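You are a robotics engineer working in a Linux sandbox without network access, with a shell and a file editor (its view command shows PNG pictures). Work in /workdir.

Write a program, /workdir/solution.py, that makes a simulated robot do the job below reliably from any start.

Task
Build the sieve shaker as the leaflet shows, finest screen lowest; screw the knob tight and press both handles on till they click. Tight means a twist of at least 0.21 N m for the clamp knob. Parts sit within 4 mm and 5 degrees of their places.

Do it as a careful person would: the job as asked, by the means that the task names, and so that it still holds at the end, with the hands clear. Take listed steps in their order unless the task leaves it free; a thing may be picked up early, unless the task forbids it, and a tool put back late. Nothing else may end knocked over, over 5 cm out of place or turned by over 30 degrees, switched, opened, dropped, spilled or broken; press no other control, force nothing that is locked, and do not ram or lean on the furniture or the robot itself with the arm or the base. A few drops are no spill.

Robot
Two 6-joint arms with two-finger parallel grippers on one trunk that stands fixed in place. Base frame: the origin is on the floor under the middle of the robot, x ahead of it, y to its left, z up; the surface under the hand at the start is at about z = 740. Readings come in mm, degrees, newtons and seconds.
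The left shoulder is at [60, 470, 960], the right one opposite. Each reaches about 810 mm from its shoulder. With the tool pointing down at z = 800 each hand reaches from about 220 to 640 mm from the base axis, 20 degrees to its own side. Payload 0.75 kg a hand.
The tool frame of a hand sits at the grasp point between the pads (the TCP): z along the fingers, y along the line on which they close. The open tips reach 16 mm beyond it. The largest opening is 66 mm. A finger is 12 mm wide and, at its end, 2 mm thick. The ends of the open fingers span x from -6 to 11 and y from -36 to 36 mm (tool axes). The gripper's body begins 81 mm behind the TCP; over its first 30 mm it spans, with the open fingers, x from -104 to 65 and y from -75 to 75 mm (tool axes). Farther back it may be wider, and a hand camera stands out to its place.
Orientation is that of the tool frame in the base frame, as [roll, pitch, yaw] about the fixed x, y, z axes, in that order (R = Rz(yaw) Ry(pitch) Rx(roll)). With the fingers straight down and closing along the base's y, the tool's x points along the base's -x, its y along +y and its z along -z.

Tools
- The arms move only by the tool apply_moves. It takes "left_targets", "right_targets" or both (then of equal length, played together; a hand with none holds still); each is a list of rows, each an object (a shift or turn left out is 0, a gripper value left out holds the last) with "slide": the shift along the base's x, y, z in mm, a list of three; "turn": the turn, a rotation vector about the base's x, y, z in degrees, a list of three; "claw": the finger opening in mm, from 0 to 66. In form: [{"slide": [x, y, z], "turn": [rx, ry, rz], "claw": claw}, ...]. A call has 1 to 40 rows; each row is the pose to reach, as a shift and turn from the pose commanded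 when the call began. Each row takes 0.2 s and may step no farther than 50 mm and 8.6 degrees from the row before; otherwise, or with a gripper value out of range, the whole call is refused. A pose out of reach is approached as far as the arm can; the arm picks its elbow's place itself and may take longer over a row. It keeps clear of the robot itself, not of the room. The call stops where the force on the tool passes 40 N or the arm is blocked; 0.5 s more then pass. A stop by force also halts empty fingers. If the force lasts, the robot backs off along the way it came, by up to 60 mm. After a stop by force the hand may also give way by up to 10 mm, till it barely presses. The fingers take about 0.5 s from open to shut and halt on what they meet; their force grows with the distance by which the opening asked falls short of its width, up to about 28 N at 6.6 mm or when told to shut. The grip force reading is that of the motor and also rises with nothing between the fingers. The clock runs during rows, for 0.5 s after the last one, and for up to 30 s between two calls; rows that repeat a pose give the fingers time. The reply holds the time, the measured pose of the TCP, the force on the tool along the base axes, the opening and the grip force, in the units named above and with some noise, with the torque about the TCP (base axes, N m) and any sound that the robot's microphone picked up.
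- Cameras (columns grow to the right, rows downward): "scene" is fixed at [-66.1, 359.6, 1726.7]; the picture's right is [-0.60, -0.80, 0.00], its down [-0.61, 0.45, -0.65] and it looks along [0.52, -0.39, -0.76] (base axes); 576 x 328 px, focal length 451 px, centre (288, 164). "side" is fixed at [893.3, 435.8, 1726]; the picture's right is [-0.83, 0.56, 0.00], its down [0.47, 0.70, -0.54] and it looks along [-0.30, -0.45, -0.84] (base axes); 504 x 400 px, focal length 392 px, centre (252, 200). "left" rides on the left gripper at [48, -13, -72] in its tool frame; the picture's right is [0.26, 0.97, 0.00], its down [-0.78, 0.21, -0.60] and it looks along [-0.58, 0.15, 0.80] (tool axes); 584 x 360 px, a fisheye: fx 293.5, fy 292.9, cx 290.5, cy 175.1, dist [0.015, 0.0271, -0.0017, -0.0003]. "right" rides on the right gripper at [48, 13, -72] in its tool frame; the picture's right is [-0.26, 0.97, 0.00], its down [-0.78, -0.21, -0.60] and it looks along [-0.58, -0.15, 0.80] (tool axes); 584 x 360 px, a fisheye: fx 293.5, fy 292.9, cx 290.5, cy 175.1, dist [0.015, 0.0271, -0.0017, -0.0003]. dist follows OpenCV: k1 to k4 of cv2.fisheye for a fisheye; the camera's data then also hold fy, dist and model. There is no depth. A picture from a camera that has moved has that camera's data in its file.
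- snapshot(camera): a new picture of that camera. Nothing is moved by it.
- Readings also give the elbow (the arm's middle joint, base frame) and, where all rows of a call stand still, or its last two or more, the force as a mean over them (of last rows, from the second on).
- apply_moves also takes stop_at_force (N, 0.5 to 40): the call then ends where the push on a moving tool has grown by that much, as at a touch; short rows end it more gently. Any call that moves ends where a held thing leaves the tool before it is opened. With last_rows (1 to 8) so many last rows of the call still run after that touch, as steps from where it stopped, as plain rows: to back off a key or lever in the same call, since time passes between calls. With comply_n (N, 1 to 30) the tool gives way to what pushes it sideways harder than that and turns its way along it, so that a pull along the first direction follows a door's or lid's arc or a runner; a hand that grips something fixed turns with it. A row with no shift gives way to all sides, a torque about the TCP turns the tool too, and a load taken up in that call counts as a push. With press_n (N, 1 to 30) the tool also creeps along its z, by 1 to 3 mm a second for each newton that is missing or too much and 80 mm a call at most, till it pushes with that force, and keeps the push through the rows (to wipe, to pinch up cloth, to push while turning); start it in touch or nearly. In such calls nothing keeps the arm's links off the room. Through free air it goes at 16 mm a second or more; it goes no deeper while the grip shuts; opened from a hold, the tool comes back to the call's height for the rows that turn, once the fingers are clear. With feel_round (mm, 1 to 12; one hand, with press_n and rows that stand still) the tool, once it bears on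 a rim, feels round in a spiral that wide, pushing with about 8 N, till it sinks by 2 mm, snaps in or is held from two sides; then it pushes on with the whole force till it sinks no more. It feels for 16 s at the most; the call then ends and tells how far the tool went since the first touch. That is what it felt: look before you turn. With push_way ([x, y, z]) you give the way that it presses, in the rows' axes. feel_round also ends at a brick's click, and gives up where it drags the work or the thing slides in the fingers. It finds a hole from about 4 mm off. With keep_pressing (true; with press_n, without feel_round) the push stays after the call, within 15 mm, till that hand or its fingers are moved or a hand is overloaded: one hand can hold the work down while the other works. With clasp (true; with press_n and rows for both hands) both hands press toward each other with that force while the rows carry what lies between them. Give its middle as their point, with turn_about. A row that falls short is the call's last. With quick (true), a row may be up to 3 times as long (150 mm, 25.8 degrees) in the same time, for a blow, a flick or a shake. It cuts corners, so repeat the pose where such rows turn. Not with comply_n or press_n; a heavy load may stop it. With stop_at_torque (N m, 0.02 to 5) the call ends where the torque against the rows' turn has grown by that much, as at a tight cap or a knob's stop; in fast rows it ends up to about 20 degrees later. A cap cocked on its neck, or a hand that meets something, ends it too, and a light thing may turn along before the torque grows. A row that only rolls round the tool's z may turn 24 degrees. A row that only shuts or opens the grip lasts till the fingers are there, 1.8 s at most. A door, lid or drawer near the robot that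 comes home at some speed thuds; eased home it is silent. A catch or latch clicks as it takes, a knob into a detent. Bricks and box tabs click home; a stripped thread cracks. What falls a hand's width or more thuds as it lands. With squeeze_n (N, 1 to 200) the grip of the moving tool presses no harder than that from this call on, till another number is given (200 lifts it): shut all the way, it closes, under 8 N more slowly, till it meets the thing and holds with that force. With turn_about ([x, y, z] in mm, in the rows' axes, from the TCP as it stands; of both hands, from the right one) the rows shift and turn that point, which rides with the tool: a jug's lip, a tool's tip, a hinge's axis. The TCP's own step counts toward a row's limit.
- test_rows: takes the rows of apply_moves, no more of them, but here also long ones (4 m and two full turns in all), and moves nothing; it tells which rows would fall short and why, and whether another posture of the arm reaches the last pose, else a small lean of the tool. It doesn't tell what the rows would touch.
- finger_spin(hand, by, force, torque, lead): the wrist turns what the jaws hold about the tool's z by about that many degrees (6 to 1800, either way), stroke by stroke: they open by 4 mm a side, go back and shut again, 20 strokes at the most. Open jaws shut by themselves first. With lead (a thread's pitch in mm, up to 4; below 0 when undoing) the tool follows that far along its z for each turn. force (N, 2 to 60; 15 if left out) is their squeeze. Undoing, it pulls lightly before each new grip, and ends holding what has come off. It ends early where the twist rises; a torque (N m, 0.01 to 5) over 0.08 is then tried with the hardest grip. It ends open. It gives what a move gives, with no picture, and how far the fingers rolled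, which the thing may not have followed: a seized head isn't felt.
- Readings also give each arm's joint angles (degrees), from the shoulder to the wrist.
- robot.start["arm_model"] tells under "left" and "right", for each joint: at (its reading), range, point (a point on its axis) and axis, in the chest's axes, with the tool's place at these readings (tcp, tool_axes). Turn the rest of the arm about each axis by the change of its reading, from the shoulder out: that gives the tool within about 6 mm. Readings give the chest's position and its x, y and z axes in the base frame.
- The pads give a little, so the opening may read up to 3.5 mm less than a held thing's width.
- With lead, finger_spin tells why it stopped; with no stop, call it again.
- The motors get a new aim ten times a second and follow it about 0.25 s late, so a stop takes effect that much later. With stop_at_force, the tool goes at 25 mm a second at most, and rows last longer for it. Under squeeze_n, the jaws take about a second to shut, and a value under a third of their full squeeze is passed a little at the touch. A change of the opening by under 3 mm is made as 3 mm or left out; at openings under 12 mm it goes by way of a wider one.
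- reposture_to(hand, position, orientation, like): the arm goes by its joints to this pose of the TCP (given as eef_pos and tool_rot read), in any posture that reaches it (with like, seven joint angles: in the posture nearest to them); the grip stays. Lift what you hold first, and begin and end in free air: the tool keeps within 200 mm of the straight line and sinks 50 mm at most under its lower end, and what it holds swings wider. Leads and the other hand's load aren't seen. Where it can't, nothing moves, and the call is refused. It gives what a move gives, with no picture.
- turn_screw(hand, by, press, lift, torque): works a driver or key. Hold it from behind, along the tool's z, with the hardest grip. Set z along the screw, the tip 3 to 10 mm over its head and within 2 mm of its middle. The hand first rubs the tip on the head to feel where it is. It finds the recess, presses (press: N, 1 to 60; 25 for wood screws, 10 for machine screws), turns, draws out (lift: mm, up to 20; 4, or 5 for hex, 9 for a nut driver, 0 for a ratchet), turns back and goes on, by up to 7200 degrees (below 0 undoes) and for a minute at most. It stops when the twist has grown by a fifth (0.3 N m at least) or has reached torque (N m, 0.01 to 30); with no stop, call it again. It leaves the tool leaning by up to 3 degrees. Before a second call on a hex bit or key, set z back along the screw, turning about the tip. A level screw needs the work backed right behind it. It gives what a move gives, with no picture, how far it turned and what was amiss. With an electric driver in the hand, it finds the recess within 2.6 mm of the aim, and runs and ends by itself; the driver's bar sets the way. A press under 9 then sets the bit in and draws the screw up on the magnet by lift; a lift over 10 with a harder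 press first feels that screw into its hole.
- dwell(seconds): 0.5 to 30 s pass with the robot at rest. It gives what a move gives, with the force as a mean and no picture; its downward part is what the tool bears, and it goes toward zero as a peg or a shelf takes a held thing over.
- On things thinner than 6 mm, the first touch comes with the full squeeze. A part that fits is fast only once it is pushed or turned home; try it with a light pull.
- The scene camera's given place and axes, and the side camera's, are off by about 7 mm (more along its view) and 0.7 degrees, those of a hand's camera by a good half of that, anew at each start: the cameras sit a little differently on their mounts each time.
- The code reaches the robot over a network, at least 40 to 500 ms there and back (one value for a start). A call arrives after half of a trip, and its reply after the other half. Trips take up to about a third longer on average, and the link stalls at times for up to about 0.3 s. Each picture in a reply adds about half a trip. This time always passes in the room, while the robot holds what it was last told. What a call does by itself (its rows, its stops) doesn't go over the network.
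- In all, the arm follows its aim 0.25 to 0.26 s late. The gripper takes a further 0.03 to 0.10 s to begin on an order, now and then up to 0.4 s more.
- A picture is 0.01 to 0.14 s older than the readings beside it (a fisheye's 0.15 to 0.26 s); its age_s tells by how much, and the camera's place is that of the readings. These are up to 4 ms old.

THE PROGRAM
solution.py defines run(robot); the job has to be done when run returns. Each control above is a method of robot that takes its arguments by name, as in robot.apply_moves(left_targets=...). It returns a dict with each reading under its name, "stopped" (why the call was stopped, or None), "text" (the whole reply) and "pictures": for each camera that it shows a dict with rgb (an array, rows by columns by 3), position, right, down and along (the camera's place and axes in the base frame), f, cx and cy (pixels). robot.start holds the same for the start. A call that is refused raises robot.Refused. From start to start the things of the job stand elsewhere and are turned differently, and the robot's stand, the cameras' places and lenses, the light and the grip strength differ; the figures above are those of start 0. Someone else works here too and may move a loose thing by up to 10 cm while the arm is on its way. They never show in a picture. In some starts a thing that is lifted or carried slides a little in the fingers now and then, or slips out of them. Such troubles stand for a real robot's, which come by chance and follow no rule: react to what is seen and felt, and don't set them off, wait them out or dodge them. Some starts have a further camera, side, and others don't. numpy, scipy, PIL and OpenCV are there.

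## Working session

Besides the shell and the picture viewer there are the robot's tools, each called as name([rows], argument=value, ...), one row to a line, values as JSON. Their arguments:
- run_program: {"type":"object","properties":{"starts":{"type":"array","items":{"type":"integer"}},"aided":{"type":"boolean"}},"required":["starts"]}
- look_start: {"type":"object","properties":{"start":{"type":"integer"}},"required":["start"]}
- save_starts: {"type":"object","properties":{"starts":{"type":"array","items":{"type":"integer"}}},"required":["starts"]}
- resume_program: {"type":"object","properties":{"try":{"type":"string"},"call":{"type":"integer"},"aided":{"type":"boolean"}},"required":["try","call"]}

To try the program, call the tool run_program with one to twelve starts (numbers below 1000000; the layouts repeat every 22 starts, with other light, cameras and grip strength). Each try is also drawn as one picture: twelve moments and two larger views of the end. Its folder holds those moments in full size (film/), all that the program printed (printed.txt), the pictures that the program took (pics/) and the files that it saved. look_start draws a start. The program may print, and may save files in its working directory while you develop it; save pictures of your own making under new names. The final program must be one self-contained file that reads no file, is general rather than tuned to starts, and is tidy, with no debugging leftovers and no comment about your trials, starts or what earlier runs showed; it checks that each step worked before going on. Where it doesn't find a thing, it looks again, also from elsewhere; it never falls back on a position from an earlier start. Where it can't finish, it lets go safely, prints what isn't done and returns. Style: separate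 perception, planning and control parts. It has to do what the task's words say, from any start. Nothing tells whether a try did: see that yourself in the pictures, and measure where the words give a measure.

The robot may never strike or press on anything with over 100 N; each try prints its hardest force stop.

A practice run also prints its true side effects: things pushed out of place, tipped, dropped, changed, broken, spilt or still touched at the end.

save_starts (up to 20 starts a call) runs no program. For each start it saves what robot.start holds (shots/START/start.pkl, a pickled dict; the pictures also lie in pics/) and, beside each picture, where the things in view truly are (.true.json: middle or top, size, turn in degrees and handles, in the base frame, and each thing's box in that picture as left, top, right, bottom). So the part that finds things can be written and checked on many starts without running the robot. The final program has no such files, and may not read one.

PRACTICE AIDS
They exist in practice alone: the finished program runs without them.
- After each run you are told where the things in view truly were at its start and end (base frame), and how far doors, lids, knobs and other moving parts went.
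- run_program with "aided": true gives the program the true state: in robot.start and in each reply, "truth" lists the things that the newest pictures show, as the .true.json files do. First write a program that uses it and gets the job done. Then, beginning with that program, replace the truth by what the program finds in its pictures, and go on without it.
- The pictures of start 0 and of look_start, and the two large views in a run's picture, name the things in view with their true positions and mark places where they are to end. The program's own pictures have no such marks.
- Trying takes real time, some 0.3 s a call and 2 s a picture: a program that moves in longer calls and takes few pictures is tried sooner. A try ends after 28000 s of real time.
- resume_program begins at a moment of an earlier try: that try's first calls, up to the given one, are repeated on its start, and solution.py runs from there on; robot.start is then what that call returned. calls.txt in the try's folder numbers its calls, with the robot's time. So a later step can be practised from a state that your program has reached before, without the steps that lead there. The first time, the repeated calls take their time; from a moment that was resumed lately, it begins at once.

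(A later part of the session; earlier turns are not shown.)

```bash
cd /workdir; cat src/d_planning.py
```

```text
# ======================================================================================
# Planning
# ======================================================================================

class Hold:
    """How a part is held: the tool's point `pad` meets it at `height`, and `aside` from its axis.

    A grip is the fingers' lean and the side of the axis; the fingers close along the part's x.
    """

    def __init__(self, pad, height, width, leans, aside=0.0, standoff=70.0):
        self.pad, self.height, self.width, self.leans, self.aside = np.array(pad, float), height, width, leans, aside
        self.opening, self.standoff = width + 20, standoff
        self.grips = list(itertools.product(leans, (-1, 1) if aside else (0,)))

    def tool(self, frame, grip):
        """The tool's pose on a part that has this pose."""
        lean, side = grip
        axes = tool_axes(90, lean)
        return frame @ pose(np.array([-side * self.aside, 0, self.height]) - axes @ self.pad, axes)


HOLDS = {PAN: Hold((4, 0, 7), 20.5, 20, (53, 56, 50, 44, 36)),
         SCREEN: Hold((4, 0, 7), 22, 22, (45, 52, 38, 58, 30)),
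         COVER: Hold((4, 0, 7), 21.5, 31, (45, 52, 38, 58, 30)),
         HOOP: Hold((4, 0, 7), 20, 5.5, (45, 52, 38, 58, 30), aside=52.2),
         WASHER: Hold((6, 0, 11), 7, 28, (38, 45, 30, 20)),
         KNOB: Hold((0, 0, 9), 22, 33, (0, 20, 35, 48), standoff=50),
         HANDLE: Hold((4, 0, 7), 36, 27, (45, 52, 38, 60, 30, 20))}
PEG_HOLD = Hold((4, 0, 9), BASE.PEG_TOP - 7, 8, (40, 30, 48, 20))
FINGERTIP_PRESS = Hold((4, 0, 15.3), HANDLE.height, -20, (0, 8, 16, 24), standoff=30)
UPRIGHT_GRIP = (0, 0)
LIFT = 30.0

Choice = collections.namedtuple("Choice", "cost frame")


class Socket:
    """A part's place on the rod or on a peg: the height of its foot there, and how deep its bore lies over its foot."""

    def __init__(self, seat, recess=0.0, centre=(0.0, 0.0), top=BASE.ROD_TOP):
        self.seat, self.entry, self.centre, self.top = seat, top - recess, centre, top
        self.part = None

    def at(self, height):
        return np.array([*self.centre, height])


def facing(place, heading):
    """The upright pose of a part that the fingers take along this heading."""
    return pose(place, about_z(heading - 90))


def eased(rows):
    """Shares of a way, one a row, that start and end slowly."""
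    time = np.linspace(0, 1, int(1.3 * rows) + 2)[1:]
    return time - 0.5 * np.sin(2 * np.pi * time) / (2 * np.pi)


def leg(model, first, last, step):
    """Joint readings, one a row, that take the tool straight where the wrist allows it, and else along an arc."""
    ends = model.read_pose(first), model.read_pose(last)
    way = difference(*ends)
    rows = max(norm(way[:3]) / step, norm(way[3:]) / 6, abs(last - first).max() / 10)
    path = [model.read_joints(blend(*ends, share)) for share in eased(rows)]
    if min(map(model.room, path)) > min(model.room(first), model.room(last), 0) - 4 and abs(np.diff([first] + path, axis=0)).max() < 22:
        return path
    arc = [model.read_pose(first + share * (last - first)) for share in np.linspace(0, 1, 5)]
    moves = np.array([difference(one, other) for one, other in zip(arc, arc[1:])])
    rows = max(rows, 4 * np.linalg.norm(moves[:, :3], axis=1).max() / step, 4 * np.linalg.norm(moves[:, 3:], axis=1).max() / 6)
    return list(first + eased(rows)[:, None] * (last - first))


class Planner:
    """Chooses holds, free spots, viewpoints and paths that keep clear of all that the world holds."""

    MARGIN = 25.0
    SCREWING_REACH = 520.0

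    def __init__(self, world):
        self.world = world

    def gaps(self, balls, besides=(), other_arm=None):
        """For each set of balls, its clearance from the table, the leaflet, each near thing and the other arm."""
        points, radii = balls[..., :3], balls[..., 3]
        distances = [points[..., 2] - TABLE, self.world.leaflet_gap(points) - 5]
        for thing in self.world.located(besides):
            if (np.linalg.norm(points[..., :2] - thing.place[:2], axis=-1) - radii).min() < thing.shape.radius + 100:
                distances.append(thing.shape.distance(apply(inverse(thing.pose), points)))
        if other_arm is not None:
            some = np.vstack([other_arm[other_arm[:, 3] > 1], other_arm[other_arm[:, 3] <= 1][::6]])
            distances.append((np.linalg.norm(points[..., None, :] - some[:, :3], axis=-1) - some[:, 3]).min(-1) - 20)
        return (np.array(distances) - radii).min(-1)

    def cost(self, model, tools, hand, besides=(), other_arm=None):
        """Zero where the arm reaches these poses with room all round; infinite where it cannot take them."""
        joints = [model.joints_for(tool) for tool in tools]
        room = min(map(model.room, joints))
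        if room < 0:
            return np.inf
        gaps = self.gaps(np.array([arm_balls(model, stop, hand) for stop in joints]), besides, other_arm).min(1)
        if gaps.min() < 0.5:
            return np.inf
        return (np.maximum(14 - gaps, 0) ** 2).sum() / 12 + max(12 - room, 0) ** 2 / 20

    def rise(self, thing, frame):
        """How far a thing has to be lifted from this pose to come free of the rod and the pegs."""
        foot = apply(inverse(self.world.base.pose), frame[:3, 3])
        posts = [((0, 0), BASE.ROD_TOP)] + [(peg, BASE.PEG_TOP) for peg in BASE.pegs]
        return LIFT + max([0] + [top - foot[2] for centre, top in posts if norm(foot[:2] - centre) < thing.shape.radius])

    def choices(self, model, thing, frame, grips=None, hold=None, spins=None):
        """For each grip, the best turn of the thing about its axis for the hand to take it from this pose or leave it there."""
        hold = hold or HOLDS[thing.shape]
        hand = gripper_balls(model, hold.opening)
        ahead = bearing((direction(bearing(frame[:3, 3] - model.shoulder)) - 3 * UP) @ frame[:3, :3]) - 90
        swings = np.arange(-80, 81, 10) if spins is None else wrapped(spins - ahead)
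        heights = np.arange(self.rise(thing, frame) if hold is not FINGERTIP_PRESS else 0, 0, -35)
        best = {}
        for grip, swing in itertools.product(hold.grips if grips is None else grips, swings):
            tool = hold.tool(spun(frame, ahead + swing), grip)
            stops = [backed(tool, share * hold.standoff) for share in (0, 0.5, 1)] + [shifted(tool, height * UP) for height in heights]
            cost = self.cost(model, stops, hand, [thing]) + (swing / 40) ** 2 + 0.5 * hold.leans.index(grip[0])
            if cost < best.get(grip, (np.inf,))[0]:
                best[grip] = Choice(cost, spun(frame, ahead + swing))
        return best

    def picks(self, model, thing, grips=None):
        """The ways to take a thing from where it is; a standing knob is taken by its flats."""
        flats = np.arange(0, 360, 60) if thing.shape is KNOB and tilt(thing.pose) < 30 else None
        return self.choices(model, thing, thing.pose, grips, spins=flats)

    def mounts(self, model, thing, socket):
        """The ways to lower a thing onto its socket; the knob has to lie along the wrist's roll."""
        seat = pose(apply(self.world.base.pose, socket.at(socket.seat)))
        return self.choices(model, thing, seat, [UPRIGHT_GRIP] if thing.shape is KNOB else None)

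    @staticmethod
    def common_grip(takes, leaves):
        """The cheapest grip that serves at both ends, with its cost."""
        return min(((takes[grip].cost + leaves[grip].cost, grip) for grip in takes if grip in leaves), default=(np.inf, None))

    def free_spots(self, thing, near, keep_clear=()):
        """Places on the table with room for the thing, the roomier and the nearer to the given point first."""
        spots = np.mgrid[390:680:15, -600:400:15, TABLE:TABLE + 1].reshape(3, -1).T
        bodies = [(other.shape, other.pose) for other in self.world.located([thing])] + list(keep_clear)
        room = np.min([self.world.leaflet_gap(spots)] + [shape.distance(apply(inverse(frame), spots + 5 * UP)) for shape, frame in bodies], 0)
        room -= thing.shape.radius
        penalty = np.linalg.norm(spots[:, :2] - near[:2], axis=1) + 4 * np.maximum(45 - room, 0)
        penalty[room < 10] = np.inf
        while np.isfinite(penalty.min()):
            spot = spots[penalty.argmin()]
            yield pose(spot)
            penalty[np.linalg.norm(spots - spot, axis=1) < 25] = np.inf

    def shift(self, model, thing, taker, wanted, keep_clear=()):
        """How one arm can set the thing where the taker gets it with a wanted grip: cost, grip and new pose."""
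        takes, found = self.picks(model, thing), []
        near = (model.shoulder + taker.shoulder) / 2 + ((340, 60, 0) if model is not taker else (400, 150 * model.sign, 0))
        for spot in itertools.islice(self.free_spots(thing, near, keep_clear), 30 if takes else 0):
            leaves = self.choices(model, thing, spot, list(takes))
            cost, grip = self.common_grip(takes, leaves)
            if grip is not None:
                cost += self.common_grip(self.choices(taker, thing, spot, list(wanted)), wanted)[0]
            if np.isfinite(cost):
                found.append((cost, grip, leaves[grip].frame))
            if len(found) == 3:
                break
        return min(found, key=lambda way: way[0], default=(np.inf, None, None))

    def rake(self, model, thing):
        """Tool poses that set the shut fingertips on a wide thing's near rim and draw it nearer, or None."""
        _, radius, _, rim = thing.shape.solids[0]
        hand, others, ways = gripper_balls(model, 0), self.world.located([thing]), []
        for veer, lean, swing, length in itertools.product((0, -30, 30), (50, 57, 42), (0, 25, -25, 45, -45), (80, 45)):
            heading = bearing(thing.place - model.shoulder) + veer
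            pull, axes = -direction(heading), tool_axes(heading + swing, lean)
            tool = pose(thing.place + (radius - 11) * pull + (rim - 2) * UP - axes @ FINGERTIP_PRESS.pad, axes)
            tools = [shifted(tool, shift) for shift in (35 * UP, 0, length * pull, length * pull + 35 * UP)]
            end = thing.place + length * pull + 5 * UP
            if all(other.shape.distance(apply(inverse(other.pose), end)) > thing.shape.radius for other in others):
                ways.append((self.cost(model, tools, hand, [thing]) + abs(veer) / 10 - length / 10, tools))
        cost, tools = min(ways, key=lambda way: way[0], default=(np.inf, None))
        return tools if np.isfinite(cost) and radius > 40 else None

    def viewpoints(self, model, target, distance, dip, other_arm):
        """Poses from which the hand's camera looks down at the target between the open fingers."""
        hand = gripper_balls(model, 66)
        for swing in (0, 25, -25, 50, -50):
            heading = bearing(target - model.shoulder) + swing
            sight = about_z(heading) @ about_y(dip)[:, 0]
            axes = tool_axes(heading + 9 * model.sign, 62 - dip)
            tools = [pose(target - (distance + more) * sight - axes @ model.seat()[:3, 3], axes) for more in range(0, 300, 30)]
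            yield from itertools.islice((tool for tool in tools if self.cost(model, [tool], hand, (), other_arm) < 3), 1)

    @staticmethod
    def raised(model, joints, height, back):
        """The joints that hold the tool at least this high and this much nearer to the shoulder, or nearer still if need be."""
        tool = model.true_pose(joints)
        inward = -direction(bearing(tool[:3, 3] - model.shoulder))
        for more in range(0, 160, 20):
            found = model.joints_for(shifted(tool, max(height - tool[2, 3], 0) * UP + (back + more) * inward))
            if model.room(found) > 0:
                return found
        return joints

    def detours(self, model, start, goal):
        """Lists of stops between start and goal, the shortest first."""
        yield []
        for height, back in ((880, 0), (930, 0), (930, 50), (980, 0), (980, 60), (1030, 0), (1030, 80)):
            up, over = self.raised(model, start, height, back), self.raised(model, goal, height, 0)
            yield from ([up], [over], [up, over])
            if back:
                yield [up, self.raised(model, goal, height, back)]
        chance = np.random.default_rng(0)
        for _ in range(30):
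            up, over = (self.raised(model, end, chance.uniform(820, 1060), chance.uniform(0, 80)) for end in (start, goal))
            yield [up, np.clip((up + over) / 2 + chance.normal((0, -10, 10, 0, 0, 0), 12), model.LOW, model.HIGH), over]

    def route(self, model, start, goal, hand, other_arm, step):
        """Rows of joints for a short way with a margin all round, or None; near its ends the margin may be less."""
        def rows(stops, step):
            return [joints for first, last in zip(stops, stops[1:]) for joints in leg(model, first, last, step)]

        best = (np.inf, None)
        for vias in self.detours(model, start, goal):
            stops = [start, *vias, goal]
            path = [start] + rows(stops, 20)
            places = np.array([model.read_pose(joints)[:3, 3] for joints in path])
            length = np.linalg.norm(np.diff(places, axis=0), axis=1).sum()
            if length > best[0] - 30:
                continue
            gaps = self.gaps(np.array([arm_balls(model, joints, hand) for joints in path]), (), other_arm)
            from_start, from_goal = (np.linalg.norm(places - end, axis=1) for end in places[[0, -1]])
            needed = np.minimum(np.minimum(gaps[:, :1] + 0.2 * from_start, gaps[:, -1:] + 0.2 * from_goal) - 1.5, self.MARGIN)
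            lack = np.maximum(needed - gaps, 0)
            if (lack < np.maximum(0.5 * needed, 2)).all():
                best = min(best, (length + 40 * lack.max(), stops), key=lambda way: way[0])
                if not lack.any() and len(vias) < 2:
                    break
        return best[1] and rows(best[1], step)

    def near_peg(self, model):
        base = self.world.base
        return min((apply(base.pose, [*peg, 0]) for peg in BASE.pegs), key=lambda peg: norm(peg - model.shoulder))

    def towed(self, peg, pull):
        """The poses through which the base trails when a peg is pulled along a line."""
        frame = self.world.base.pose
        on_base = apply(inverse(frame), peg)
        poses = []
        for share in np.linspace(0, 1, int(norm(pull) / 20) + 2)[1:]:
            tail = apply(frame, -on_base)
            axes = about_z(bearing(peg + share * pull - tail) - bearing(on_base))
            frame = pose(peg + share * pull - axes @ on_base, axes)
            poses.append(frame)
        return poses

    def tow(self, model):
        """How to pull the base to where an upright hand reaches the knob: hand poses, swept poses, things in the way."""
        base = self.world.base
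        peg, hand = self.near_peg(model), gripper_balls(model, PEG_HOLD.opening)
        loose = self.world.located([base] + self.world.riders())
        outline = BASE.edges(UP * 1e4)[0][:, :2]
        outline = np.c_[outline, np.full(len(outline), 5)]
        ways = []
        for end in np.mgrid[440:660:20, -560:-200:20, TABLE:TABLE + 1].reshape(3, -1).T:
            swept = self.towed(peg, end - peg)
            reach = norm((swept[-1][:3, 3] - model.shoulder)[:2])
            rim = np.array([apply(frame, outline) for frame in swept])
            if not 440 < reach < self.SCREWING_REACH or rim[..., 0].min() < 350:
                continue
            if self.world.leaflet_gap(rim).min() < min(12, self.world.leaflet_gap(rim[0]).min()) or self.world.leaflet_gap(swept[-1][:3, 3]) < 150:
                continue
            blocking = [thing for thing in loose if min(BASE.distance(apply(inverse(frame), thing.place + 5 * UP)) for frame in swept)
                        < thing.shape.radius + 14]
            askew = abs(wrapped(bearing(swept[-1][:, 0]) - bearing(swept[-1][:3, 3] - model.shoulder) - 90, 180))
            ways.append((10 * len(blocking) + askew / 8 + norm(end - peg) / 40, end, swept, blocking))
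        best = (np.inf, None, None, None)
        for penalty, end, swept, blocking in sorted(ways, key=lambda way: way[0])[:12]:
            for grip, swing in itertools.product(PEG_HOLD.grips, range(-30, 46, 15)):
                places = np.linspace(peg, end, len(swept) + 1)
                tools = [PEG_HOLD.tool(facing(place, bearing(place - model.shoulder) + swing), grip) for place in places]
                cost = penalty + (swing / 40) ** 2 + self.cost(model, [tools[0], backed(tools[0], PEG_HOLD.standoff)], hand, blocking)
                if cost < best[0]:
                    cost += self.cost(model, tools[::2] + [backed(tools[-1], PEG_HOLD.standoff)], hand, blocking + [base] + self.world.riders())
                if cost < best[0]:
                    best = (cost, tools, swept, blocking)
        return best[1:]
```

```bash
cd /workdir; cat src/e_control.py src/f_skills.py
```

```text
# ======================================================================================
# Control: moving an arm
# ======================================================================================

class Trouble(Exception):
    """A step did not work."""


class Link:
    """Calls the robot and keeps its newest readings."""

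    def __init__(self, robot):
        self.robot = robot
        self.readings = robot.start
        self.clicked = False

    def call(self, name, **arguments):
        try:
            self.readings = getattr(self.robot, name)(**arguments)
        except self.robot.Refused as refusal:
            raise Trouble(f"the robot refused {name}: {refusal}")
        self.clicked |= any("heard" in line and ("snap" in line or "click" in line) for line in self.readings["text"].splitlines())
        return self.readings

    def picture(self, camera):
        return self.robot.snapshot(camera=camera)["pictures"][camera]


class Arm:
    """Moves one arm to true poses, allowing for the sag and the friction of its joints."""

    SAG = np.array([0.0, 0.135, 0.13, 0.6, 0.2, 0.0])
    FRICTION = np.array([0.08, 0.3, 0.3, 0.17, 0.18, 0.2])
    FRICTION_BY_LOAD = np.array([0.0, 0.05, 0.02, 0.0, 0.0, 0.0])

    def __init__(self, link, side):
        self.link, self.side = link, side
        self.model = ArmModel(side)
        self.aim = self.read_pose()
        self.aim_known = self.shut = False
        self.load = self.load_grip = self.load_pose = None

    def reading(self, name):
        return self.link.readings[f"{self.side}_{name}"]

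    def read_pose(self):
        return pose(self.reading("eef_pos"), Rotation.from_euler("xyz", self.reading("tool_rot"), degrees=True).as_matrix())

    def joints(self):
        return self.model.read_joints(self.read_pose())

    def pose(self):
        return self.model.true_pose(self.joints())

    def width(self):
        return float(self.reading("width"))

    def holds(self):
        """Whether the fingers are still shut on their load."""
        return self.width() > 0.5 * HOLDS[self.load.shape].width - 1

    def held(self):
        """The pose of the load."""
        return self.pose() @ self.load_pose

    def carrying(self, frame):
        """The tool's pose that gives the load this pose."""
        return frame @ inverse(self.load_pose)

    def twist(self):
        """The torque about the vertical that the hand meets, in N m."""
        return float(self.reading("wrist_torque")[2])

    def hand_balls(self, opening=None):
        """Balls in the tool's frame for the hand and for what it holds."""
        balls = gripper_balls(self.model, self.width() if opening is None else opening)
        if self.load is None:
            return balls
        shape = self.load.shape
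        rims = np.vstack([ring_points(shape.radius - 2, height, int(6 + shape.radius / 3))[0] for height in (2, shape.height / 2)]
                         + [ring_points(0.6 * shape.radius, 2, 12)[0], [(0, 0, 2)]])
        return np.vstack([balls, np.c_[apply(self.load_pose, rims), np.full(len(rims), 2)]])

    def balls(self):
        return arm_balls(self.model, self.joints(), gripper_balls(self.model, self.width()))

    def _aim_for(self, joints, sense, push=0.0):
        load = self.model.weight_torques(joints) + self.model.push_torques(joints, push * UP)
        lead = sense * (self.FRICTION + self.FRICTION_BY_LOAD * abs(load)) - self.SAG * load
        return self.model.read_pose(joints + lead)

    def anchor(self):
        """In free air: commands the present pose outright, since rows count from the commanded one."""
        if not self.aim_known:
            aim = self._aim_for(self.joints(), 0)
            self.link.call("reposture_to", hand=self.side, position=aim[:3, 3].tolist(), like=list(self.reading("joint angles")),
                           orientation=Rotation.from_matrix(aim[:3, :3]).as_euler("xyz", degrees=True).tolist())
            self.aim, self.aim_known = aim, True

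    def lose_aim(self):
        self.aim, self.aim_known = self._aim_for(self.joints(), 0), False

    def send(self, aims, claw=None, **options):
        """Plays commanded poses, one a row."""
        for first in range(0, len(aims), 40):
            batch = aims[first:first + 40]
            rows = [{"slide": (aim[:3, 3] - self.aim[:3, 3]).tolist(), "turn": turn_of(aim[:3, :3] @ self.aim[:3, :3].T).tolist()}
                    for aim in batch]
            if claw is not None:
                rows, self.shut = [dict(row, claw=float(claw)) for row in rows], claw == 0
            reply = self.link.call("apply_moves", **{self.side + "_targets": rows}, **options)
            if reply["stopped"]:
                self.lose_aim()
                raise Trouble(f"the {self.side} arm was stopped: {reply['stopped']}")
            self.aim, self.aim_known = batch[-1], self.aim_known and "out of reach" not in reply["text"]

    def follow(self, path, claw=None, rest=1, relax=False):
        """Runs through joint readings, one a row.  Relaxed, it ends with no strain against friction."""
        aims, previous, last_aim, sense = [], self.joints(), self.aim, np.zeros(6)
        for joints in path:
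            # A joint has to be led by its friction; one that stands already right is left alone.
            moving = abs(joints - previous) > 0.03
            sense = np.where(moving, np.sign(joints - previous), sense)
            previous = np.where(moving, joints, previous)
            aim = self._aim_for(joints, sense)
            step = difference(last_aim, aim)
            pieces = int(np.ceil(max(norm(step[:3]) / 48, norm(step[3:]) / 8.2, 1)))
            aims += [blend(last_aim, aim, (k + 1) / pieces) for k in range(pieces)]
            last_aim = aim
        self.send(aims + [last_aim] * rest + ([self._aim_for(path[-1], 0)] if relax else []), claw)

    def trace(self, tools, **options):
        """Runs through true poses, one a row; returns by how much it misses the last."""
        path = [self.model.joints_for(tool) for tool in tools]
        if min(self.model.room(joints) for joints in path) < -7:
            raise Trouble(f"the way leaves the {self.side} arm's reach")
        self.follow(path, **options)
        return self.pose()[:3, 3] - tools[-1][:3, 3]

    def glide(self, tool, step=14.0, **options):
        """Moves along a straight line."""
        here = self.pose()
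        way = difference(here, tool)
        rows = int(max(norm(way[:3]) / step, norm(way[3:]) / 4)) + 1
        return self.trace([blend(here, tool, (k + 1) / rows) for k in range(rows)], **options)

    def settle(self, tool, step=14.0):
        """Goes to a pose in free air, and once more if it ends off it."""
        if norm(self.glide(tool, step, relax=True)) > 1.5:
            self.glide(tool, relax=True)

    def spiral(self, tool, first, last, radius, rows):
        """Sinks from one height over the pose to another in widening circles, so that a part finds its way in."""
        share = np.arange(1, rows + 1) / rows
        radii = radius * np.minimum(1.15 * share, 1) * (share < 1)
        return self.trace([shifted(tool, radii[k] * direction(60 * k) + (first + (last - first) * share[k]) * UP) for k in range(rows)])

    def press(self, tool, forces):
        """Bears straight down at a pose with each of these forces in turn, one a row."""
        joints = self.model.joints_for(tool)
        self.send([self._aim_for(joints, 0, force) for force in forces])

    def roll(self, angle, step=23.5, **options):
        """Turns the last joint alone."""
        rows = int(abs(angle) / step) + 1
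        self.send([self.aim @ pose(axes=about_z(angle * (k + 1) / rows)) for k in range(rows)], **options)

    def grip(self, opening, rows=2):
        self.send([self.aim] * rows, opening)
        return self.width()

    def let_go(self, opening):
        """Takes the strain off the arm where it stands, and opens the fingers."""
        self.follow([self.joints()], rest=0)
        self.grip(opening)


# ======================================================================================
# Control: looking, fetching and setting down
# ======================================================================================

class Handler:
    """Finds parts with the hand cameras and moves them about the table."""

    # Tool position, heading, lean and finger opening.
    SURVEY = {"left": [((350, 100, 990), -35, 15, 66), ((330, 190, 930), -60, 12, 50), ((440, 230, 970), -10, 14, 36),
                       ((430, 340, 930), -25, 25, 66), ((330, 330, 960), 5, 5, 50), ((300, 260, 900), -35, 30, 66)],
              "right": [((400, -400, 990), -15, 8, 66), ((470, -430, 930), 10, 22, 50), ((420, -300, 960), 35, 5, 36),
                        ((400, -200, 1000), 25, 18, 66), ((330, -130, 960), 55, 10, 50), ((340, -380, 900), 60, 25, 66)]}

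    def __init__(self, robot):
        self.link = Link(robot)
        self.left, self.right = self.arms = [Arm(self.link, side) for side in ("left", "right")]
        self.world = World([arm.model for arm in self.arms])
        self.planner = Planner(self.world)

    def other(self, arm):
        return self.left if arm is self.right else self.right

    def nearer_arm(self, place):
        return min((arm for arm in self.arms if arm.load is None), key=lambda arm: norm(place - arm.model.shoulder))

    def look(self, arm):
        view = View(self.link.picture(arm.side), arm.model, arm.joints(), arm.width())
        view.mask_robot(self.other(arm).balls())
        view.table_tone = self.world.table_tones.get(arm.model)
        view.held = [(holder.load.shape, holder.held()) for holder in self.arms if holder.load]
        return view

    def travel(self, arm, tool, claw=None, insist=True):
        """Takes the hand to a pose along a planned path; if there is none, the other arm is parked first."""
        arm.anchor()
        goal = arm.model.joints_for(tool)
        if arm.model.room(goal) < -5:
            raise Trouble(f"a pose lies beyond the {arm.side} arm's reach")
        hand = arm.hand_balls(max(arm.width(), claw or 0))
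        path = self.planner.route(arm.model, arm.joints(), goal, hand, self.other(arm).balls(), 28 if arm.load else 42)
        if path is not None:
            arm.follow(path, claw, relax=True)
        elif insist and self.other(arm).load is None:
            self.park(self.other(arm), insist=False)
            self.travel(arm, tool, claw, insist=False)
        else:
            raise Trouble(f"the {arm.side} arm has no free path")

    def park(self, arm, insist=True):
        tool = pose((300, -410 * arm.model.sign, 1000), tool_axes(10 * arm.model.sign, 10))
        if norm(arm.pose()[:3, 3] - tool[:3, 3]) > 20:
            self.travel(arm, tool, insist=insist)

    def make_way(self, arm, place):
        """Parks the other arm if it is idle and near a place where this one is to work."""
        balls = self.other(arm).balls()
        if self.other(arm).load is None and (np.linalg.norm(balls[:, :2] - place[:2], axis=1) - balls[:, 3]).min() < 220:
            self.park(self.other(arm))

    def survey_views(self, arm):
        views = []
        for position, heading, lean, opening in self.SURVEY[arm.side]:
            tool = pose(position, tool_axes(heading, lean))
            if np.isfinite(self.planner.cost(arm.model, [tool], arm.hand_balls(66), (), self.other(arm).balls())):
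                self.travel(arm, tool, opening)
                views.append(self.look(arm))
        self.park(arm)
        return views

    def survey(self):
        """Calibrates both arms and finds the parts."""
        views = []
        for arm in self.arms:
            other_arm = self.other(arm).balls()
            own = self.survey_views(arm)
            measure_seat(arm.model, own)
            for view in own:
                view.mask_robot(other_arm)
            views += own
        self.world.survey(views)
        self.note("survey", missing=str([thing.name for thing in self.world.things if thing.pose is None]))
        if self.world.base.pose is None or len(self.world.located()) < len(self.world.things) - 3:
            raise Trouble("the parts cannot be made out")

    def view_of(self, arm, target, distance, dip, skip=0):
        """A picture of the target from one of the viewpoints that leave the other arm room to work."""
        other_arm = self.other(arm).balls()
        other_arm[other_arm[:, 3] > 1, 3] += 50
        tools = list(itertools.islice(self.planner.viewpoints(arm.model, target, distance, dip, other_arm), skip + 1))
        if tools:
            self.travel(arm, tools[-1], 66)
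        return self.look(arm)

    def searches(self, thing):
        """Sets of pictures in which to look for a thing: first round its old place, then of the whole table."""
        if thing.pose is not None:
            arm = self.nearer_arm(thing.place)
            self.make_way(arm, thing.place)
            yield [self.view_of(arm, thing.place, 330, dip, skip) for skip, dip in enumerate((50, 42, 56))]
        for arm in self.arms:
            if arm.load is None:
                self.make_way(arm, np.array([450, 0]))
                yield self.survey_views(arm)

    def find(self, thing):
        if not any(self.world.search(views, thing) for views in self.searches(thing)):
            raise Trouble(f"the {thing.name} cannot be found")
        self.note("found", thing.name, at=thing.place, tilt=tilt(thing.pose))

    def approach(self, arm, thing, grip):
        """Brings the open hand before a thing and measures it from there; tells whether it lay where it was thought to."""
        hold = HOLDS[thing.shape]
        self.make_way(arm, thing.place)
        thing.pose = expected = self.planner.picks(arm.model, thing, [grip])[grip].frame
        self.travel(arm, backed(hold.tool(expected, grip), hold.standoff), hold.opening)
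        view = self.look(arm)
        if self.world.track(view, thing):
            self.note("approach", thing.name, arm.side, grip, d=thing.place - expected[:3, 3])
            return norm(thing.place - expected[:3, 3]) < 10
        if not self.world.search([view], thing):
            self.find(thing)
        self.note("MOVED", thing.name, was=expected[:3, 3], now=thing.place)
        return False

    def take(self, arm, thing, grip):
        """From before a thing: closes on it and lifts it."""
        hold = HOLDS[thing.shape]
        tool, rise = hold.tool(thing.pose, grip), self.planner.rise(thing, thing.pose)
        arm.settle(tool, step=10)
        if not max(hold.width - 5, 2) < arm.grip(0) < hold.width + 5.5:
            raise Trouble(f"the fingers missed the {thing.name}")
        arm.load, arm.load_grip, arm.load_pose = thing, grip, inverse(tool) @ thing.pose
        thing.pose = None
        arm.glide(shifted(tool, rise * UP))

    def check_load(self, arm):
        """Measures how the held thing lies in the fingers; returns the picture."""
        thing = arm.load
        if not arm.holds():
            raise Trouble(f"the {thing.name} has left the fingers")
        view = self.look(arm)
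        found = fit(view, thing, arm.held(), IN_HAND)
        if found.edges < 0.5:
            found = max(found, fit(view, thing, arm.held(), 2.2 * IN_HAND), key=lambda found: found.edges)
        self.note("load", d=difference(arm.held(), found.pose), e=(found.edges, found.seen), w=arm.width())
        if found.edges > 0.35:
            arm.load_pose = inverse(arm.pose()) @ found.pose
        return view

    def release(self, arm):
        """Opens the fingers and draws them back."""
        hold, tool = HOLDS[arm.load.shape], arm.pose()
        arm.load.pose, arm.load = arm.held(), None
        arm.let_go(hold.opening)
        arm.glide(backed(tool, hold.standoff), relax=True)

    def set_down(self, arm, frame):
        thing = arm.load
        self.make_way(arm, frame[:3, 3])
        self.travel(arm, arm.carrying(shifted(frame, LIFT * UP)))
        self.check_load(arm)
        arm.trace([arm.carrying(shifted(frame, height * UP)) for height in (20, 10, 4, 1, -2)])
        self.release(arm)
        thing.pose = upright(thing.pose)
        if not self.world.track(self.look(arm), thing):
            self.find(thing)

    def rake(self, thing):
        """Draws a thing nearer that lies too far off to be taken."""
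        arm = self.nearer_arm(thing.place)
        tools = self.planner.rake(arm.model, thing)
        if tools is None:
            raise Trouble(f"neither hand can take the {thing.name}")
        self.note("RAKE", thing.name, at=thing.place)
        self.make_way(arm, thing.place)
        arm.grip(0)
        self.travel(arm, tools[0])
        for tool in tools[1:]:
            arm.glide(tool, step=8)
        thing.pose = shifted(thing.pose, tools[-1][:3, 3] - tools[0][:3, 3])
        self.find(thing)

    def shift(self, thing, wanted, keep_clear=()):
        """Moves a thing toward a free spot where the right hand gets it with one of the wanted grips."""
        ways = [(*self.planner.shift(arm.model, thing, self.right.model, wanted, keep_clear), arm) for arm in self.arms]
        _, grip, frame, arm = min(ways, key=lambda way: way[0])
        if grip is None:
            self.rake(thing)
        elif self.approach(arm, thing, grip):
            self.make_way(arm, frame[:3, 3])
            self.take(arm, thing, grip)
            self.set_down(arm, frame)

    def fetch(self, thing, wanted):
        """Gets a thing into the right hand with one of the wanted grips, which it returns."""
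        if thing.pose is None:
            self.find(thing)
        for _ in range(8):
            grip = self.planner.common_grip(self.planner.picks(self.right.model, thing, list(wanted)), wanted)[1]
            if grip is None:
                self.shift(thing, wanted)
            elif self.approach(self.right, thing, grip):
                self.take(self.right, thing, grip)
                return grip
        raise Trouble(f"the {thing.name} could not be fetched")

    def put_aside(self, arm):
        """Sets the held thing on a free spot; one that is fast on the base is let go there."""
        thing, tool = arm.load, arm.pose()
        rise = self.planner.rise(thing, arm.held())
        if rise > LIFT:
            if arm.glide(shifted(tool, 7 * UP))[2] < -4.5:
                return self.release(arm)
            arm.glide(shifted(tool, rise * UP), step=8)
        for spot in itertools.islice(self.planner.free_spots(thing, arm.model.shoulder + (400, 250 * arm.model.sign, 0)), 40):
            for choice in self.planner.choices(arm.model, thing, spot, [arm.load_grip]).values():
                return self.set_down(arm, choice.frame)
        raise Trouble(f"there is no room to set the {thing.name} down")

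    def free_hands(self):
        """After a mishap: opens the hands, sets down what they hold and finds what they have lost."""
        for arm in self.arms:
            thing = arm.load
            if thing is not None and arm.holds():
                self.put_aside(arm)
                continue
            if thing is not None:
                thing.pose, arm.load = upright(arm.held()), None
            if arm.shut:
                arm.let_go(min(arm.width() + 20, 66))
                arm.glide(backed(arm.pose(), 35))
            if thing is not None:
                self.find(thing)

    def note(self, *a, **k):
        pass
```

```bash
cd /workdir; cat src/g_task.py dev/devlib.py dev/y1.py
```

```text
# ======================================================================================
# Control: building the shaker
# ======================================================================================

class Builder(Handler):
    """Puts the parts on the base with the right hand, while the left hand's camera watches."""

    TIGHT = 0.37  # N m as read: the twist that is asked for, and a reserve for the wrist's friction

    def __init__(self, robot):
        super().__init__(robot)
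        self.mismatches = []

    def sight_base(self):
        """Measures the base anew with the camera of a free hand."""
        world = self.world
        for arm, skip in ((self.right, 0), (self.right, 1), (self.left, 0)):
            self.make_way(arm, world.base.place)
            view = self.view_of(arm, apply(world.base.pose, (0, 0, 60)), 300, 42, skip)
            found = world.fit_base(view)
            self.note("sight", shift=difference(world.base.pose, found.pose), base=(found.edges, found.seen, found.colour))
            if found.edges > 0.45 and found.seen > 0.5:
                world.put(world.base, upright(found.pose))
                return view
        raise Trouble("the base is not to be seen")

    def watch_base(self):
        """Measures the base with the left camera; the held part, seen by both cameras, shows how far the arms disagree."""
        arm, world = self.right, self.world
        for skip in range(2):
            view = self.view_of(self.left, apply(world.base.pose, (0, 0, 130)), 310, 31, skip)
            base = world.fit_base(view)
            part = fit(view, arm.load, arm.held(), IN_HAND, [(BASE, base.pose)])
            self.note("watch", shift=difference(world.base.pose, base.pose)[[0, 1, 5]], base=(base.edges, base.seen), part=(part.edges, part.seen), mis=arm.held()[:3, 3] - part.pose[:3, 3])
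            if part.edges > 0.5 and part.seen > 0.4:
                self.mismatches.append((arm.held() - part.pose)[:3, 3])
            if base.edges > 0.45 and base.seen > 0.5:
                return world.put(world.base, upright(shifted(base.pose, 0.7 * np.median(self.mismatches or [np.zeros(3)], 0))))
        raise Trouble("the base is not to be seen")

    def on_socket(self, socket, height, frame):
        """The tool's pose that has the held part, turned like this frame, at a height on the socket's axis."""
        return self.right.carrying(pose(apply(self.world.base.pose, socket.at(height)), frame[:3, :3]))

    def hover(self, socket, frame):
        """Carries the held part over its socket, and measures both."""
        arm, world = self.right, self.world
        for _ in range(3):
            tool = self.on_socket(socket, socket.top + 18, frame)
            self.travel(arm, tool)
            view = self.check_load(arm)
            base = world.fit(view, world.base, world.base.pose, KNOWN) if arm.load.shape in (KNOB, HANDLE) else Fit(None)
            if base.edges > 0.55:
                self.note("own", shift=difference(world.base.pose, base.pose), base=(base.edges, base.seen))
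                world.put(world.base, upright(base.pose))
            else:
                self.watch_base()
            if norm(difference(tool, self.on_socket(socket, socket.top + 18, frame))[:3]) < 12:
                return
        raise Trouble("the base does not keep still")

    def thread(self, socket, frame):
        """Feels the held part onto the rod or peg; returns the tool's pose for the seat, or None."""
        arm = self.right
        entry, seat = (self.on_socket(socket, height, frame) for height in (socket.entry, socket.seat))
        arm.glide(shifted(entry, 4 * UP), step=6)
        if arm.load.shape is HOOP:
            return seat
        for radius in (1.8, 3.2):
            arm.spiral(entry, 2, -7, radius, 24)
            miss = arm.glide(shifted(entry, -15 * UP), step=4)
            self.note("thread", miss=miss)
            if miss[2] < 8:
                return shifted(seat, 0.7 * miss * (1, 1, 0))
            arm.glide(shifted(entry, 5 * UP), step=5)
        arm.glide(shifted(entry, (socket.top + 18 - socket.entry) * UP))
        return None

    def lower(self, seat):
        """Lets the held part down and wiggles it into its seat."""
        arm = self.right
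        while (height := arm.pose()[2, 3] - seat[2, 3]) > 18:
            if arm.glide(shifted(seat, max(height - 60, 9) * UP), step=10)[2] > 8:
                raise Trouble(f"the {arm.load.name} sticks on its way down")
        miss = arm.spiral(seat, 7, -4, 2.0, 14)
        self.note("seat", miss=miss, tilt=tilt(arm.held()))

    def is_home(self, frame, socket):
        off = apply(inverse(self.world.base.pose), frame[:3, 3]) - socket.at(socket.seat)
        return norm(off[:2]) < 5 and abs(off[2]) < 3 and tilt(frame) < 2.5

    def measure_on(self, view, thing, socket):
        """Measures a part on its socket; it counts as askew where that fits the picture clearly better than a level pose."""
        seat = pose(apply(self.world.base.pose, socket.at(socket.seat)), upright(thing.pose)[:3, :3])
        level, askew = (self.world.fit(view, thing, seat, spread) for spread in (SEATED, ASKEW))
        found = askew if askew.edges > level.edges + 0.05 else level
        self.note("check", thing.name, off=found.pose[:3, 3] - seat[:3, 3], tilt=tilt(found.pose), e=(level.edges, askew.edges, found.seen))
        return found

    def ways_onto(self, thing, socket):
        """The ways to mount a thing; while the socket is out of reach, the base is brought nearer."""
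        for _ in range(8):
            if mounts := self.planner.mounts(self.right.model, thing, socket):
                return mounts
            self.tow()
        raise Trouble("the base cannot be brought within reach")

    def put_on(self, thing, socket):
        arm = self.right
        mounts = self.ways_onto(thing, socket)
        frame = mounts[self.fetch(thing, mounts)].frame
        self.link.clicked = False
        for _ in range(3):
            self.hover(socket, frame)
            seat = self.thread(socket, frame)
            if seat is not None:
                self.lower(seat)
                return self.release(arm)
        raise Trouble(f"the {thing.name} does not go on")

    def mount(self, things, socket):
        """Seats the nearest loose one of these things on a socket."""
        world = self.world
        thing = min((thing for thing in things if thing.on_base is None),
                    key=lambda thing: np.inf if thing.pose is None else norm((thing.place - apply(world.base.pose, socket.at(0)))[:2]))
        if thing.pose is None or not self.is_home(thing.pose, socket):
            self.put_on(thing, socket)
            view = self.look(self.right)
        else:
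            view = self.view_of(self.right, thing.place, 240, 42)
        found = self.measure_on(view, thing, socket)
        if found.edges < 0.4:
            self.find(thing)
            raise Trouble(f"the {thing.name} is not on its place")
        thing.pose = found.pose
        if not self.is_home(thing.pose, socket):
            raise Trouble(f"the {thing.name} sits askew")
        world.attach(thing, pose(socket.at(socket.seat)))
        socket.part = thing

    def tow(self):
        """Pulls the base by a peg toward the right shoulder, or first moves a thing that lies in its way."""
        arm, world, planner = self.right, self.world, self.planner
        self.park(self.left)
        tools, swept, blocking = planner.tow(arm.model)
        if tools is None:
            raise Trouble("the base cannot be brought within reach")
        if blocking:
            return self.shift(blocking[0], {HOLDS[blocking[0].shape].grips[0]: Choice(0, None)}, [(BASE, frame) for frame in swept])
        peg = planner.near_peg(arm.model)
        self.travel(arm, backed(tools[0], PEG_HOLD.standoff), PEG_HOLD.opening)
        arm.settle(tools[0], step=10)
        if not 3 < arm.grip(0) < 12:
            raise Trouble("the fingers missed the peg")
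        miss = arm.trace([blend(one, other, share) for one, other in zip(tools, tools[1:]) for share in (0.5, 1)])
        arm.glide(shifted(tools[-1], -0.8 * miss * (1, 1, 0)), step=8)
        tool = arm.pose()
        self.note("towed", miss=miss, left=tool[:3, 3] - tools[-1][:3, 3], f=arm.reading("force"))
        world.put(world.base, planner.towed(peg, (apply(tool, PEG_HOLD.pad) - peg) * (1, 1, 0))[-1])
        arm.let_go(PEG_HOLD.opening)
        arm.glide(backed(tool, PEG_HOLD.standoff))
        self.sight_base()

    def wound_back(self, place):
        """The knob's pose at this place for which the upright wrist has a whole stroke before it."""
        return facing(place, bearing(place - self.right.model.shoulder) + 140)

    def leave_knob(self, frame):
        """Notes that the knob is on the rod with this pose."""
        on_base = inverse(self.world.base.pose) @ frame
        self.world.attach(self.world.knob, upright(on_base, on_base[2, 3]))
        self.right.load = None

    def start_knob(self, socket):
        """Sets the knob on the rod and gives it a first turn; a light pull shows whether the thread has caught."""
        arm, knob = self.right, self.world.knob
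        self.fetch(knob, self.ways_onto(knob, socket))
        for radius in (1.8, 3.0, 2.4, 3.6):
            frame = self.wound_back(self.world.base.place)
            self.hover(socket, frame)
            entry = self.on_socket(socket, socket.entry, frame)
            arm.glide(shifted(entry, 4 * UP), step=6)
            miss = arm.spiral(entry, 2, -6, radius, 24)
            arm.press(arm.pose(), [4])
            arm.roll(295)
            tool = arm.pose()
            lag = -arm.glide(shifted(tool, 7 * UP), step=4)[2]
            self.note("knob entry", miss=miss, z=tool[2, 3] - entry[2, 3], lag=lag, f=arm.reading("force"))
            if lag > 3.5:
                arm.glide(tool, step=4)
                return self.leave_knob(arm.held())
            arm.glide(shifted(tool, 20 * UP), step=6)
        raise Trouble("the knob does not go onto the rod")

    def regrip_knob(self):
        """With the hand over the knob: opens the fingers, winds the wrist back and takes the knob by its flats."""
        arm, knob, hold = self.right, self.world.knob, HOLDS[KNOB]
        wound = self.wound_back(knob.place)
        guess = spun(wound, wrapped(bearing(knob.pose[:, 0]) - bearing(wound[:, 0]), KNOB.period))
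        arm.let_go(hold.opening)
        arm.roll(wrapped(bearing(knob.place - arm.model.shoulder) - bearing(guess[:, 1])) - arm.joints()[5])
        found = fit(self.look(arm), knob, guess, np.array([2, 2, 1.5, 0.5, 0.5, 12]))
        self.note("regrip", d=difference(guess, found.pose), e=found.edges, z=found.pose[2, 3])
        if found.edges < 0.45:
            knob.on_base = None
            self.find(knob)
            raise Trouble("the knob is not on the rod")
        frame = upright(found.pose, found.pose[2, 3])
        tool = hold.tool(frame, UPRIGHT_GRIP)
        arm.glide(shifted(tool, -0.8 * UP), relax=True)
        if abs(arm.grip(0) - hold.width) > 5.5:
            raise Trouble("the fingers missed the knob")
        arm.load_pose = inverse(tool) @ frame

    def tighten(self):
        """Turns on in small steps, bearing down so that the base keeps still; tells whether the knob got tight."""
        arm, twists = self.right, []
        arm.press(arm.pose(), [5, 9, 9, 9, 9])
        while arm.joints()[5] < 158:
            arm.roll(8)
            twists.append(arm.twist())
            self.note("tight", tw=twists[-1], q=arm.joints()[5], lag=arm.model.read_joints(arm.aim)[5] - arm.joints()[5], z=arm.pose()[2, 3])
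            if len(twists) > 1 and np.mean(twists[-2:]) > self.TIGHT or len(twists) > 14 and np.median(twists[-7:]) > 0.8 * self.TIGHT:
                return True
            if len(twists) > 2 and max(twists[-2:]) < 0.09:
                break
        return False

    def stroke(self):
        """Turns the knob as far as the wrist goes, feeling for the twist; tells whether it got tight."""
        arm, tight = self.right, False
        while not tight and arm.joints()[5] < 128:
            arm.roll(32)
            tight = arm.twist() > 0.13 and self.tighten()
        self.leave_knob(arm.held())
        return tight

    def screw_knob(self, socket):
        arm, knob, hold = self.right, self.world.knob, HOLDS[KNOB]
        if knob.pose is None or norm((knob.place - self.world.base.place)[:2]) > 6:
            self.start_knob(socket)
        else:
            self.travel(arm, backed(hold.tool(self.wound_back(knob.place), UPRIGHT_GRIP), 30), hold.opening)
        for _ in range(12):
            self.regrip_knob()
            if self.stroke():
                arm.let_go(hold.opening)
                arm.glide(backed(arm.pose(), 40))
                socket.part = knob
                return
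        raise Trouble("the knob does not get tight")

    def press_home(self, socket):
        """Pushes a handle down with the shut fingertips until it clicks."""
        arm, handle = self.right, socket.part
        if self.link.clicked:
            return
        choices = self.planner.choices(arm.model, handle, handle.pose, hold=FINGERTIP_PRESS)
        if not choices:
            raise Trouble("the fingertips do not reach the handle's top")
        grip = min(choices, key=lambda grip: choices[grip].cost)
        tool = FINGERTIP_PRESS.tool(shifted(choices[grip].frame, 2 * UP), grip)
        arm.grip(0)
        self.travel(arm, shifted(tool, 22 * UP))
        arm.trace([shifted(tool, height * UP) for height in (14, 7, 3, 0)])
        for forces in ((6, 12, 18, 22, 22), (26, 30, 30, 30), (34, 38, 38, 38), (42, 46, 46, 46)):
            arm.press(tool, forces)
            self.note("press", f=arm.reading("force"), m=arm.pose()[:3, 3] - tool[:3, 3])
            if self.link.clicked:
                break
        arm.press(tool, (16, 6, 0))
        arm.glide(shifted(tool, 25 * UP))
        if not self.link.clicked:
            raise Trouble("the handle does not click")

    def inspect(self, sockets):
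        """A last look at the whole shaker and at the parts on these sockets."""
        view = self.sight_base()
        for socket in sockets:
            found = self.measure_on(view, socket.part, socket)
            if found.seen > 0.4 and not (found.edges > 0.33 and self.is_home(found.pose, socket)):
                raise Trouble(f"the {socket.part.name} does not look right")

    def steps(self):
        """The job as (what is to be done, method, arguments)."""
        world = self.world
        knob, handles = Socket(185), [Socket(BASE.DECK, 0, peg, BASE.PEG_TOP) for peg in BASE.pegs]
        steps = [("finding the parts", self.survey), ("pan", self.mount, [world.pan], Socket(BASE.DECK))]
        for level, screen in enumerate(world.screens):
            steps += [(screen.name, self.mount, [screen], Socket(45.2 + 33.8 * level, 4.5)),
                      (f"hoop {level + 1}", self.mount, world.hoops, Socket(54 + 33.8 * level))]
        steps += [("cover", self.mount, [world.cover], Socket(146, 6)), ("washer", self.mount, [world.washer], Socket(175)),
                  ("knob", self.screw_knob, knob), ("a look at the pegs", self.sight_base)]
        for number, socket in enumerate(handles, 1):
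            steps += [(f"handle {number}", self.mount, world.handles, socket), (f"pressing handle {number} home", self.press_home, socket)]
        return steps + [("last look", self.inspect, [knob] + handles)]

    def attempt(self, step, *arguments):
        """Does a step; after a mishap it frees the hands, measures the base and tries again."""
        for number in range(5):
            try:
                if number:
                    self.free_hands()
                if number and self.world.base.pose is not None:
                    self.sight_base()
                return step(*arguments)
            except Trouble as trouble:
                self.note("TROUBLE", str(trouble))
                last = trouble
        raise last

    def withdraw(self):
        """Frees both hands and takes them clear, as far as that can be done."""
        for action, *arguments in ((self.free_hands,), (self.park, self.right), (self.park, self.left)):
            try:
                action(*arguments)
            except Trouble as trouble:
                print(f"While withdrawing: {trouble}.")


def run(robot):
    builder = Builder(robot)
    steps = builder.steps()
    for index, (_, step, *arguments) in enumerate(steps):
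        try:
            builder.attempt(step, *arguments)
        except Trouble as trouble:
            print(f"Stopped, as {trouble}. Not done: {', '.join(name for name, *_ in steps[index:])}.")
            break
    else:
        print("The sieve shaker is built.")
    builder.withdraw()
import pickle, time, os, traceback
np.set_printoptions(precision=2,suppress=True,linewidth=200)
LOGF=open('notes.txt','w')
def fmt(v):
    if isinstance(v,(str,bool,int)) or v is None: return str(v)
    try: return '('+' '.join('%.2f'%x if abs(x)<3 else '%.1f'%x for x in np.ravel(v))+')' if np.ndim(v) else '%.2f'%v
    except Exception: return str(v)
class Rec:
    def __init__(s,robot,first=0): s.r=robot; s.first=first; s.start=robot.start; s.Refused=robot.Refused; s.log=[dict(robot.start,call='start',args={},tag='')]; s.tag=''; s.truth={}; s._t(robot.start)
    def _t(s,r):
        for t in r.get('truth',[]):
            L=s.truth.setdefault(t['name'],[]); L[:]=[o for o in L if np.hypot(*(np.array(o['centre'])-t['centre'])[:2])>20 and t['name'].startswith('wooden')]+[t]
    def n(s): return s.first+len(s.log)-1
    def note(s,*a,**k): print(s.n(),*a,*[f'{n}={fmt(v)}' for n,v in k.items()],file=LOGF,flush=True)
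    def __getattr__(s,n):
        def f(**k):
            r=getattr(s.r,n)(**k); e=dict(r,call=n,args=k,tag=s.tag)
            if 'pictures' in r: e['pictures']={c:dict(p,rgb=cv2.imencode('.png',p['rgb'])[1]) for c,p in r['pictures'].items()}
            s.log.append(e); s._t(r)
            odd=[l for l in r['text'].split('\n') if not l.startswith(('t:','left_','right_','chest','left joints','right joints')) and n!='snapshot']
            if odd: s.note('#',' | '.join(odd)[:300])
            return r
        return f
    def dump(s): pickle.dump((s.first,s.log),open('log.pkl','wb'))
SHAPES=dict(BASE=BASE,PAN=PAN,SCREEN=SCREEN,COVER=COVER,HOOP=HOOP,WASHER=WASHER,KNOB=KNOB,HANDLE=HANDLE)
def state_of(B):
    W=B.world
    return dict(arms=[dict(error=a.model.error.copy(),aim=a.aim,aim_known=a.aim_known,load=None if a.load is None else W.things.index(a.load),load_pose=a.load_pose,load_grip=a.load_grip,tone=W.table_tones.get(a.model)) for a in B.arms],
      things=[{k:v for k,v in vars(t).items() if k!='shape'} for t in W.things],leaf=W.leaflet_distance,mis=B.mismatches)
def restore(B,S):
    W=B.world
    for a,d in zip(B.arms,S['arms']):
        a.model.error=d['error']; a.aim=d['aim']; a.aim_known=d['aim_known']; a.load=None if d['load'] is None else W.things[d['load']]; a.load_pose=d['load_pose']; a.load_grip=d.get('load_grip'); W.table_tones[a.model]=d['tone']
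    for t,d in zip(W.things,S['things']): vars(t).update(d)
    B.mismatches=S.get('mis',[]); W.leaflet_distance=S['leaf']; W.sightings=[]
def mark(R,B,name):
    import copy
    pickle.dump(state_of(B),open(f'state_{R.n()}.pkl','wb')); R.note('== state',name,'t=%.0f'%B.link.readings['t'])
def begin(robot,run=None,call=0):
    R=Rec(robot,call); B=Builder(R); B.note=R.note
    if run: restore(B,pickle.load(open(f'/workdir/runs/{run}/state_{call}.pkl','rb')))
    return R,B
def tr(R,n):
    return ' ; '.join(f"{t['centre']} z{t['foot_top_z']} tilt{t['tilt']} yaw{t['yaw']}" for t in R.truth.get(n,[])[-1:])
TN={'pan':'catch pan','hoop':'wooden hoop','cover':'shaker cover','washer':'thick washer','knob':'clamp knob','handle':'wooden handle','base':'shaker base'}
def flow(R,B,first=None,last=None):
    steps=B.steps(); names=[s[0] for s in steps]; i=names.index(first) if first else 0; j=names.index(last)+1 if last else None
    for s in steps[:i]:
        for so in s[2:]:
            if isinstance(so,Socket): so.part=min(B.world.riders(),key=lambda t:norm(t.on_base[:3,3]-so.at(so.seat)))
    try:
        for name,step,*a in steps[i:j]:
            R.tag=name; B.attempt(step,*a); mark(R,B,name)
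        print('DONE')
    except Exception as e: R.note(traceback.format_exc()[-900:]); print('FAILED',R.tag,repr(e))
    try: R.tag='withdraw'; B.withdraw()
    finally: R.dump()
def run(robot):
    flow(*begin(robot))
```

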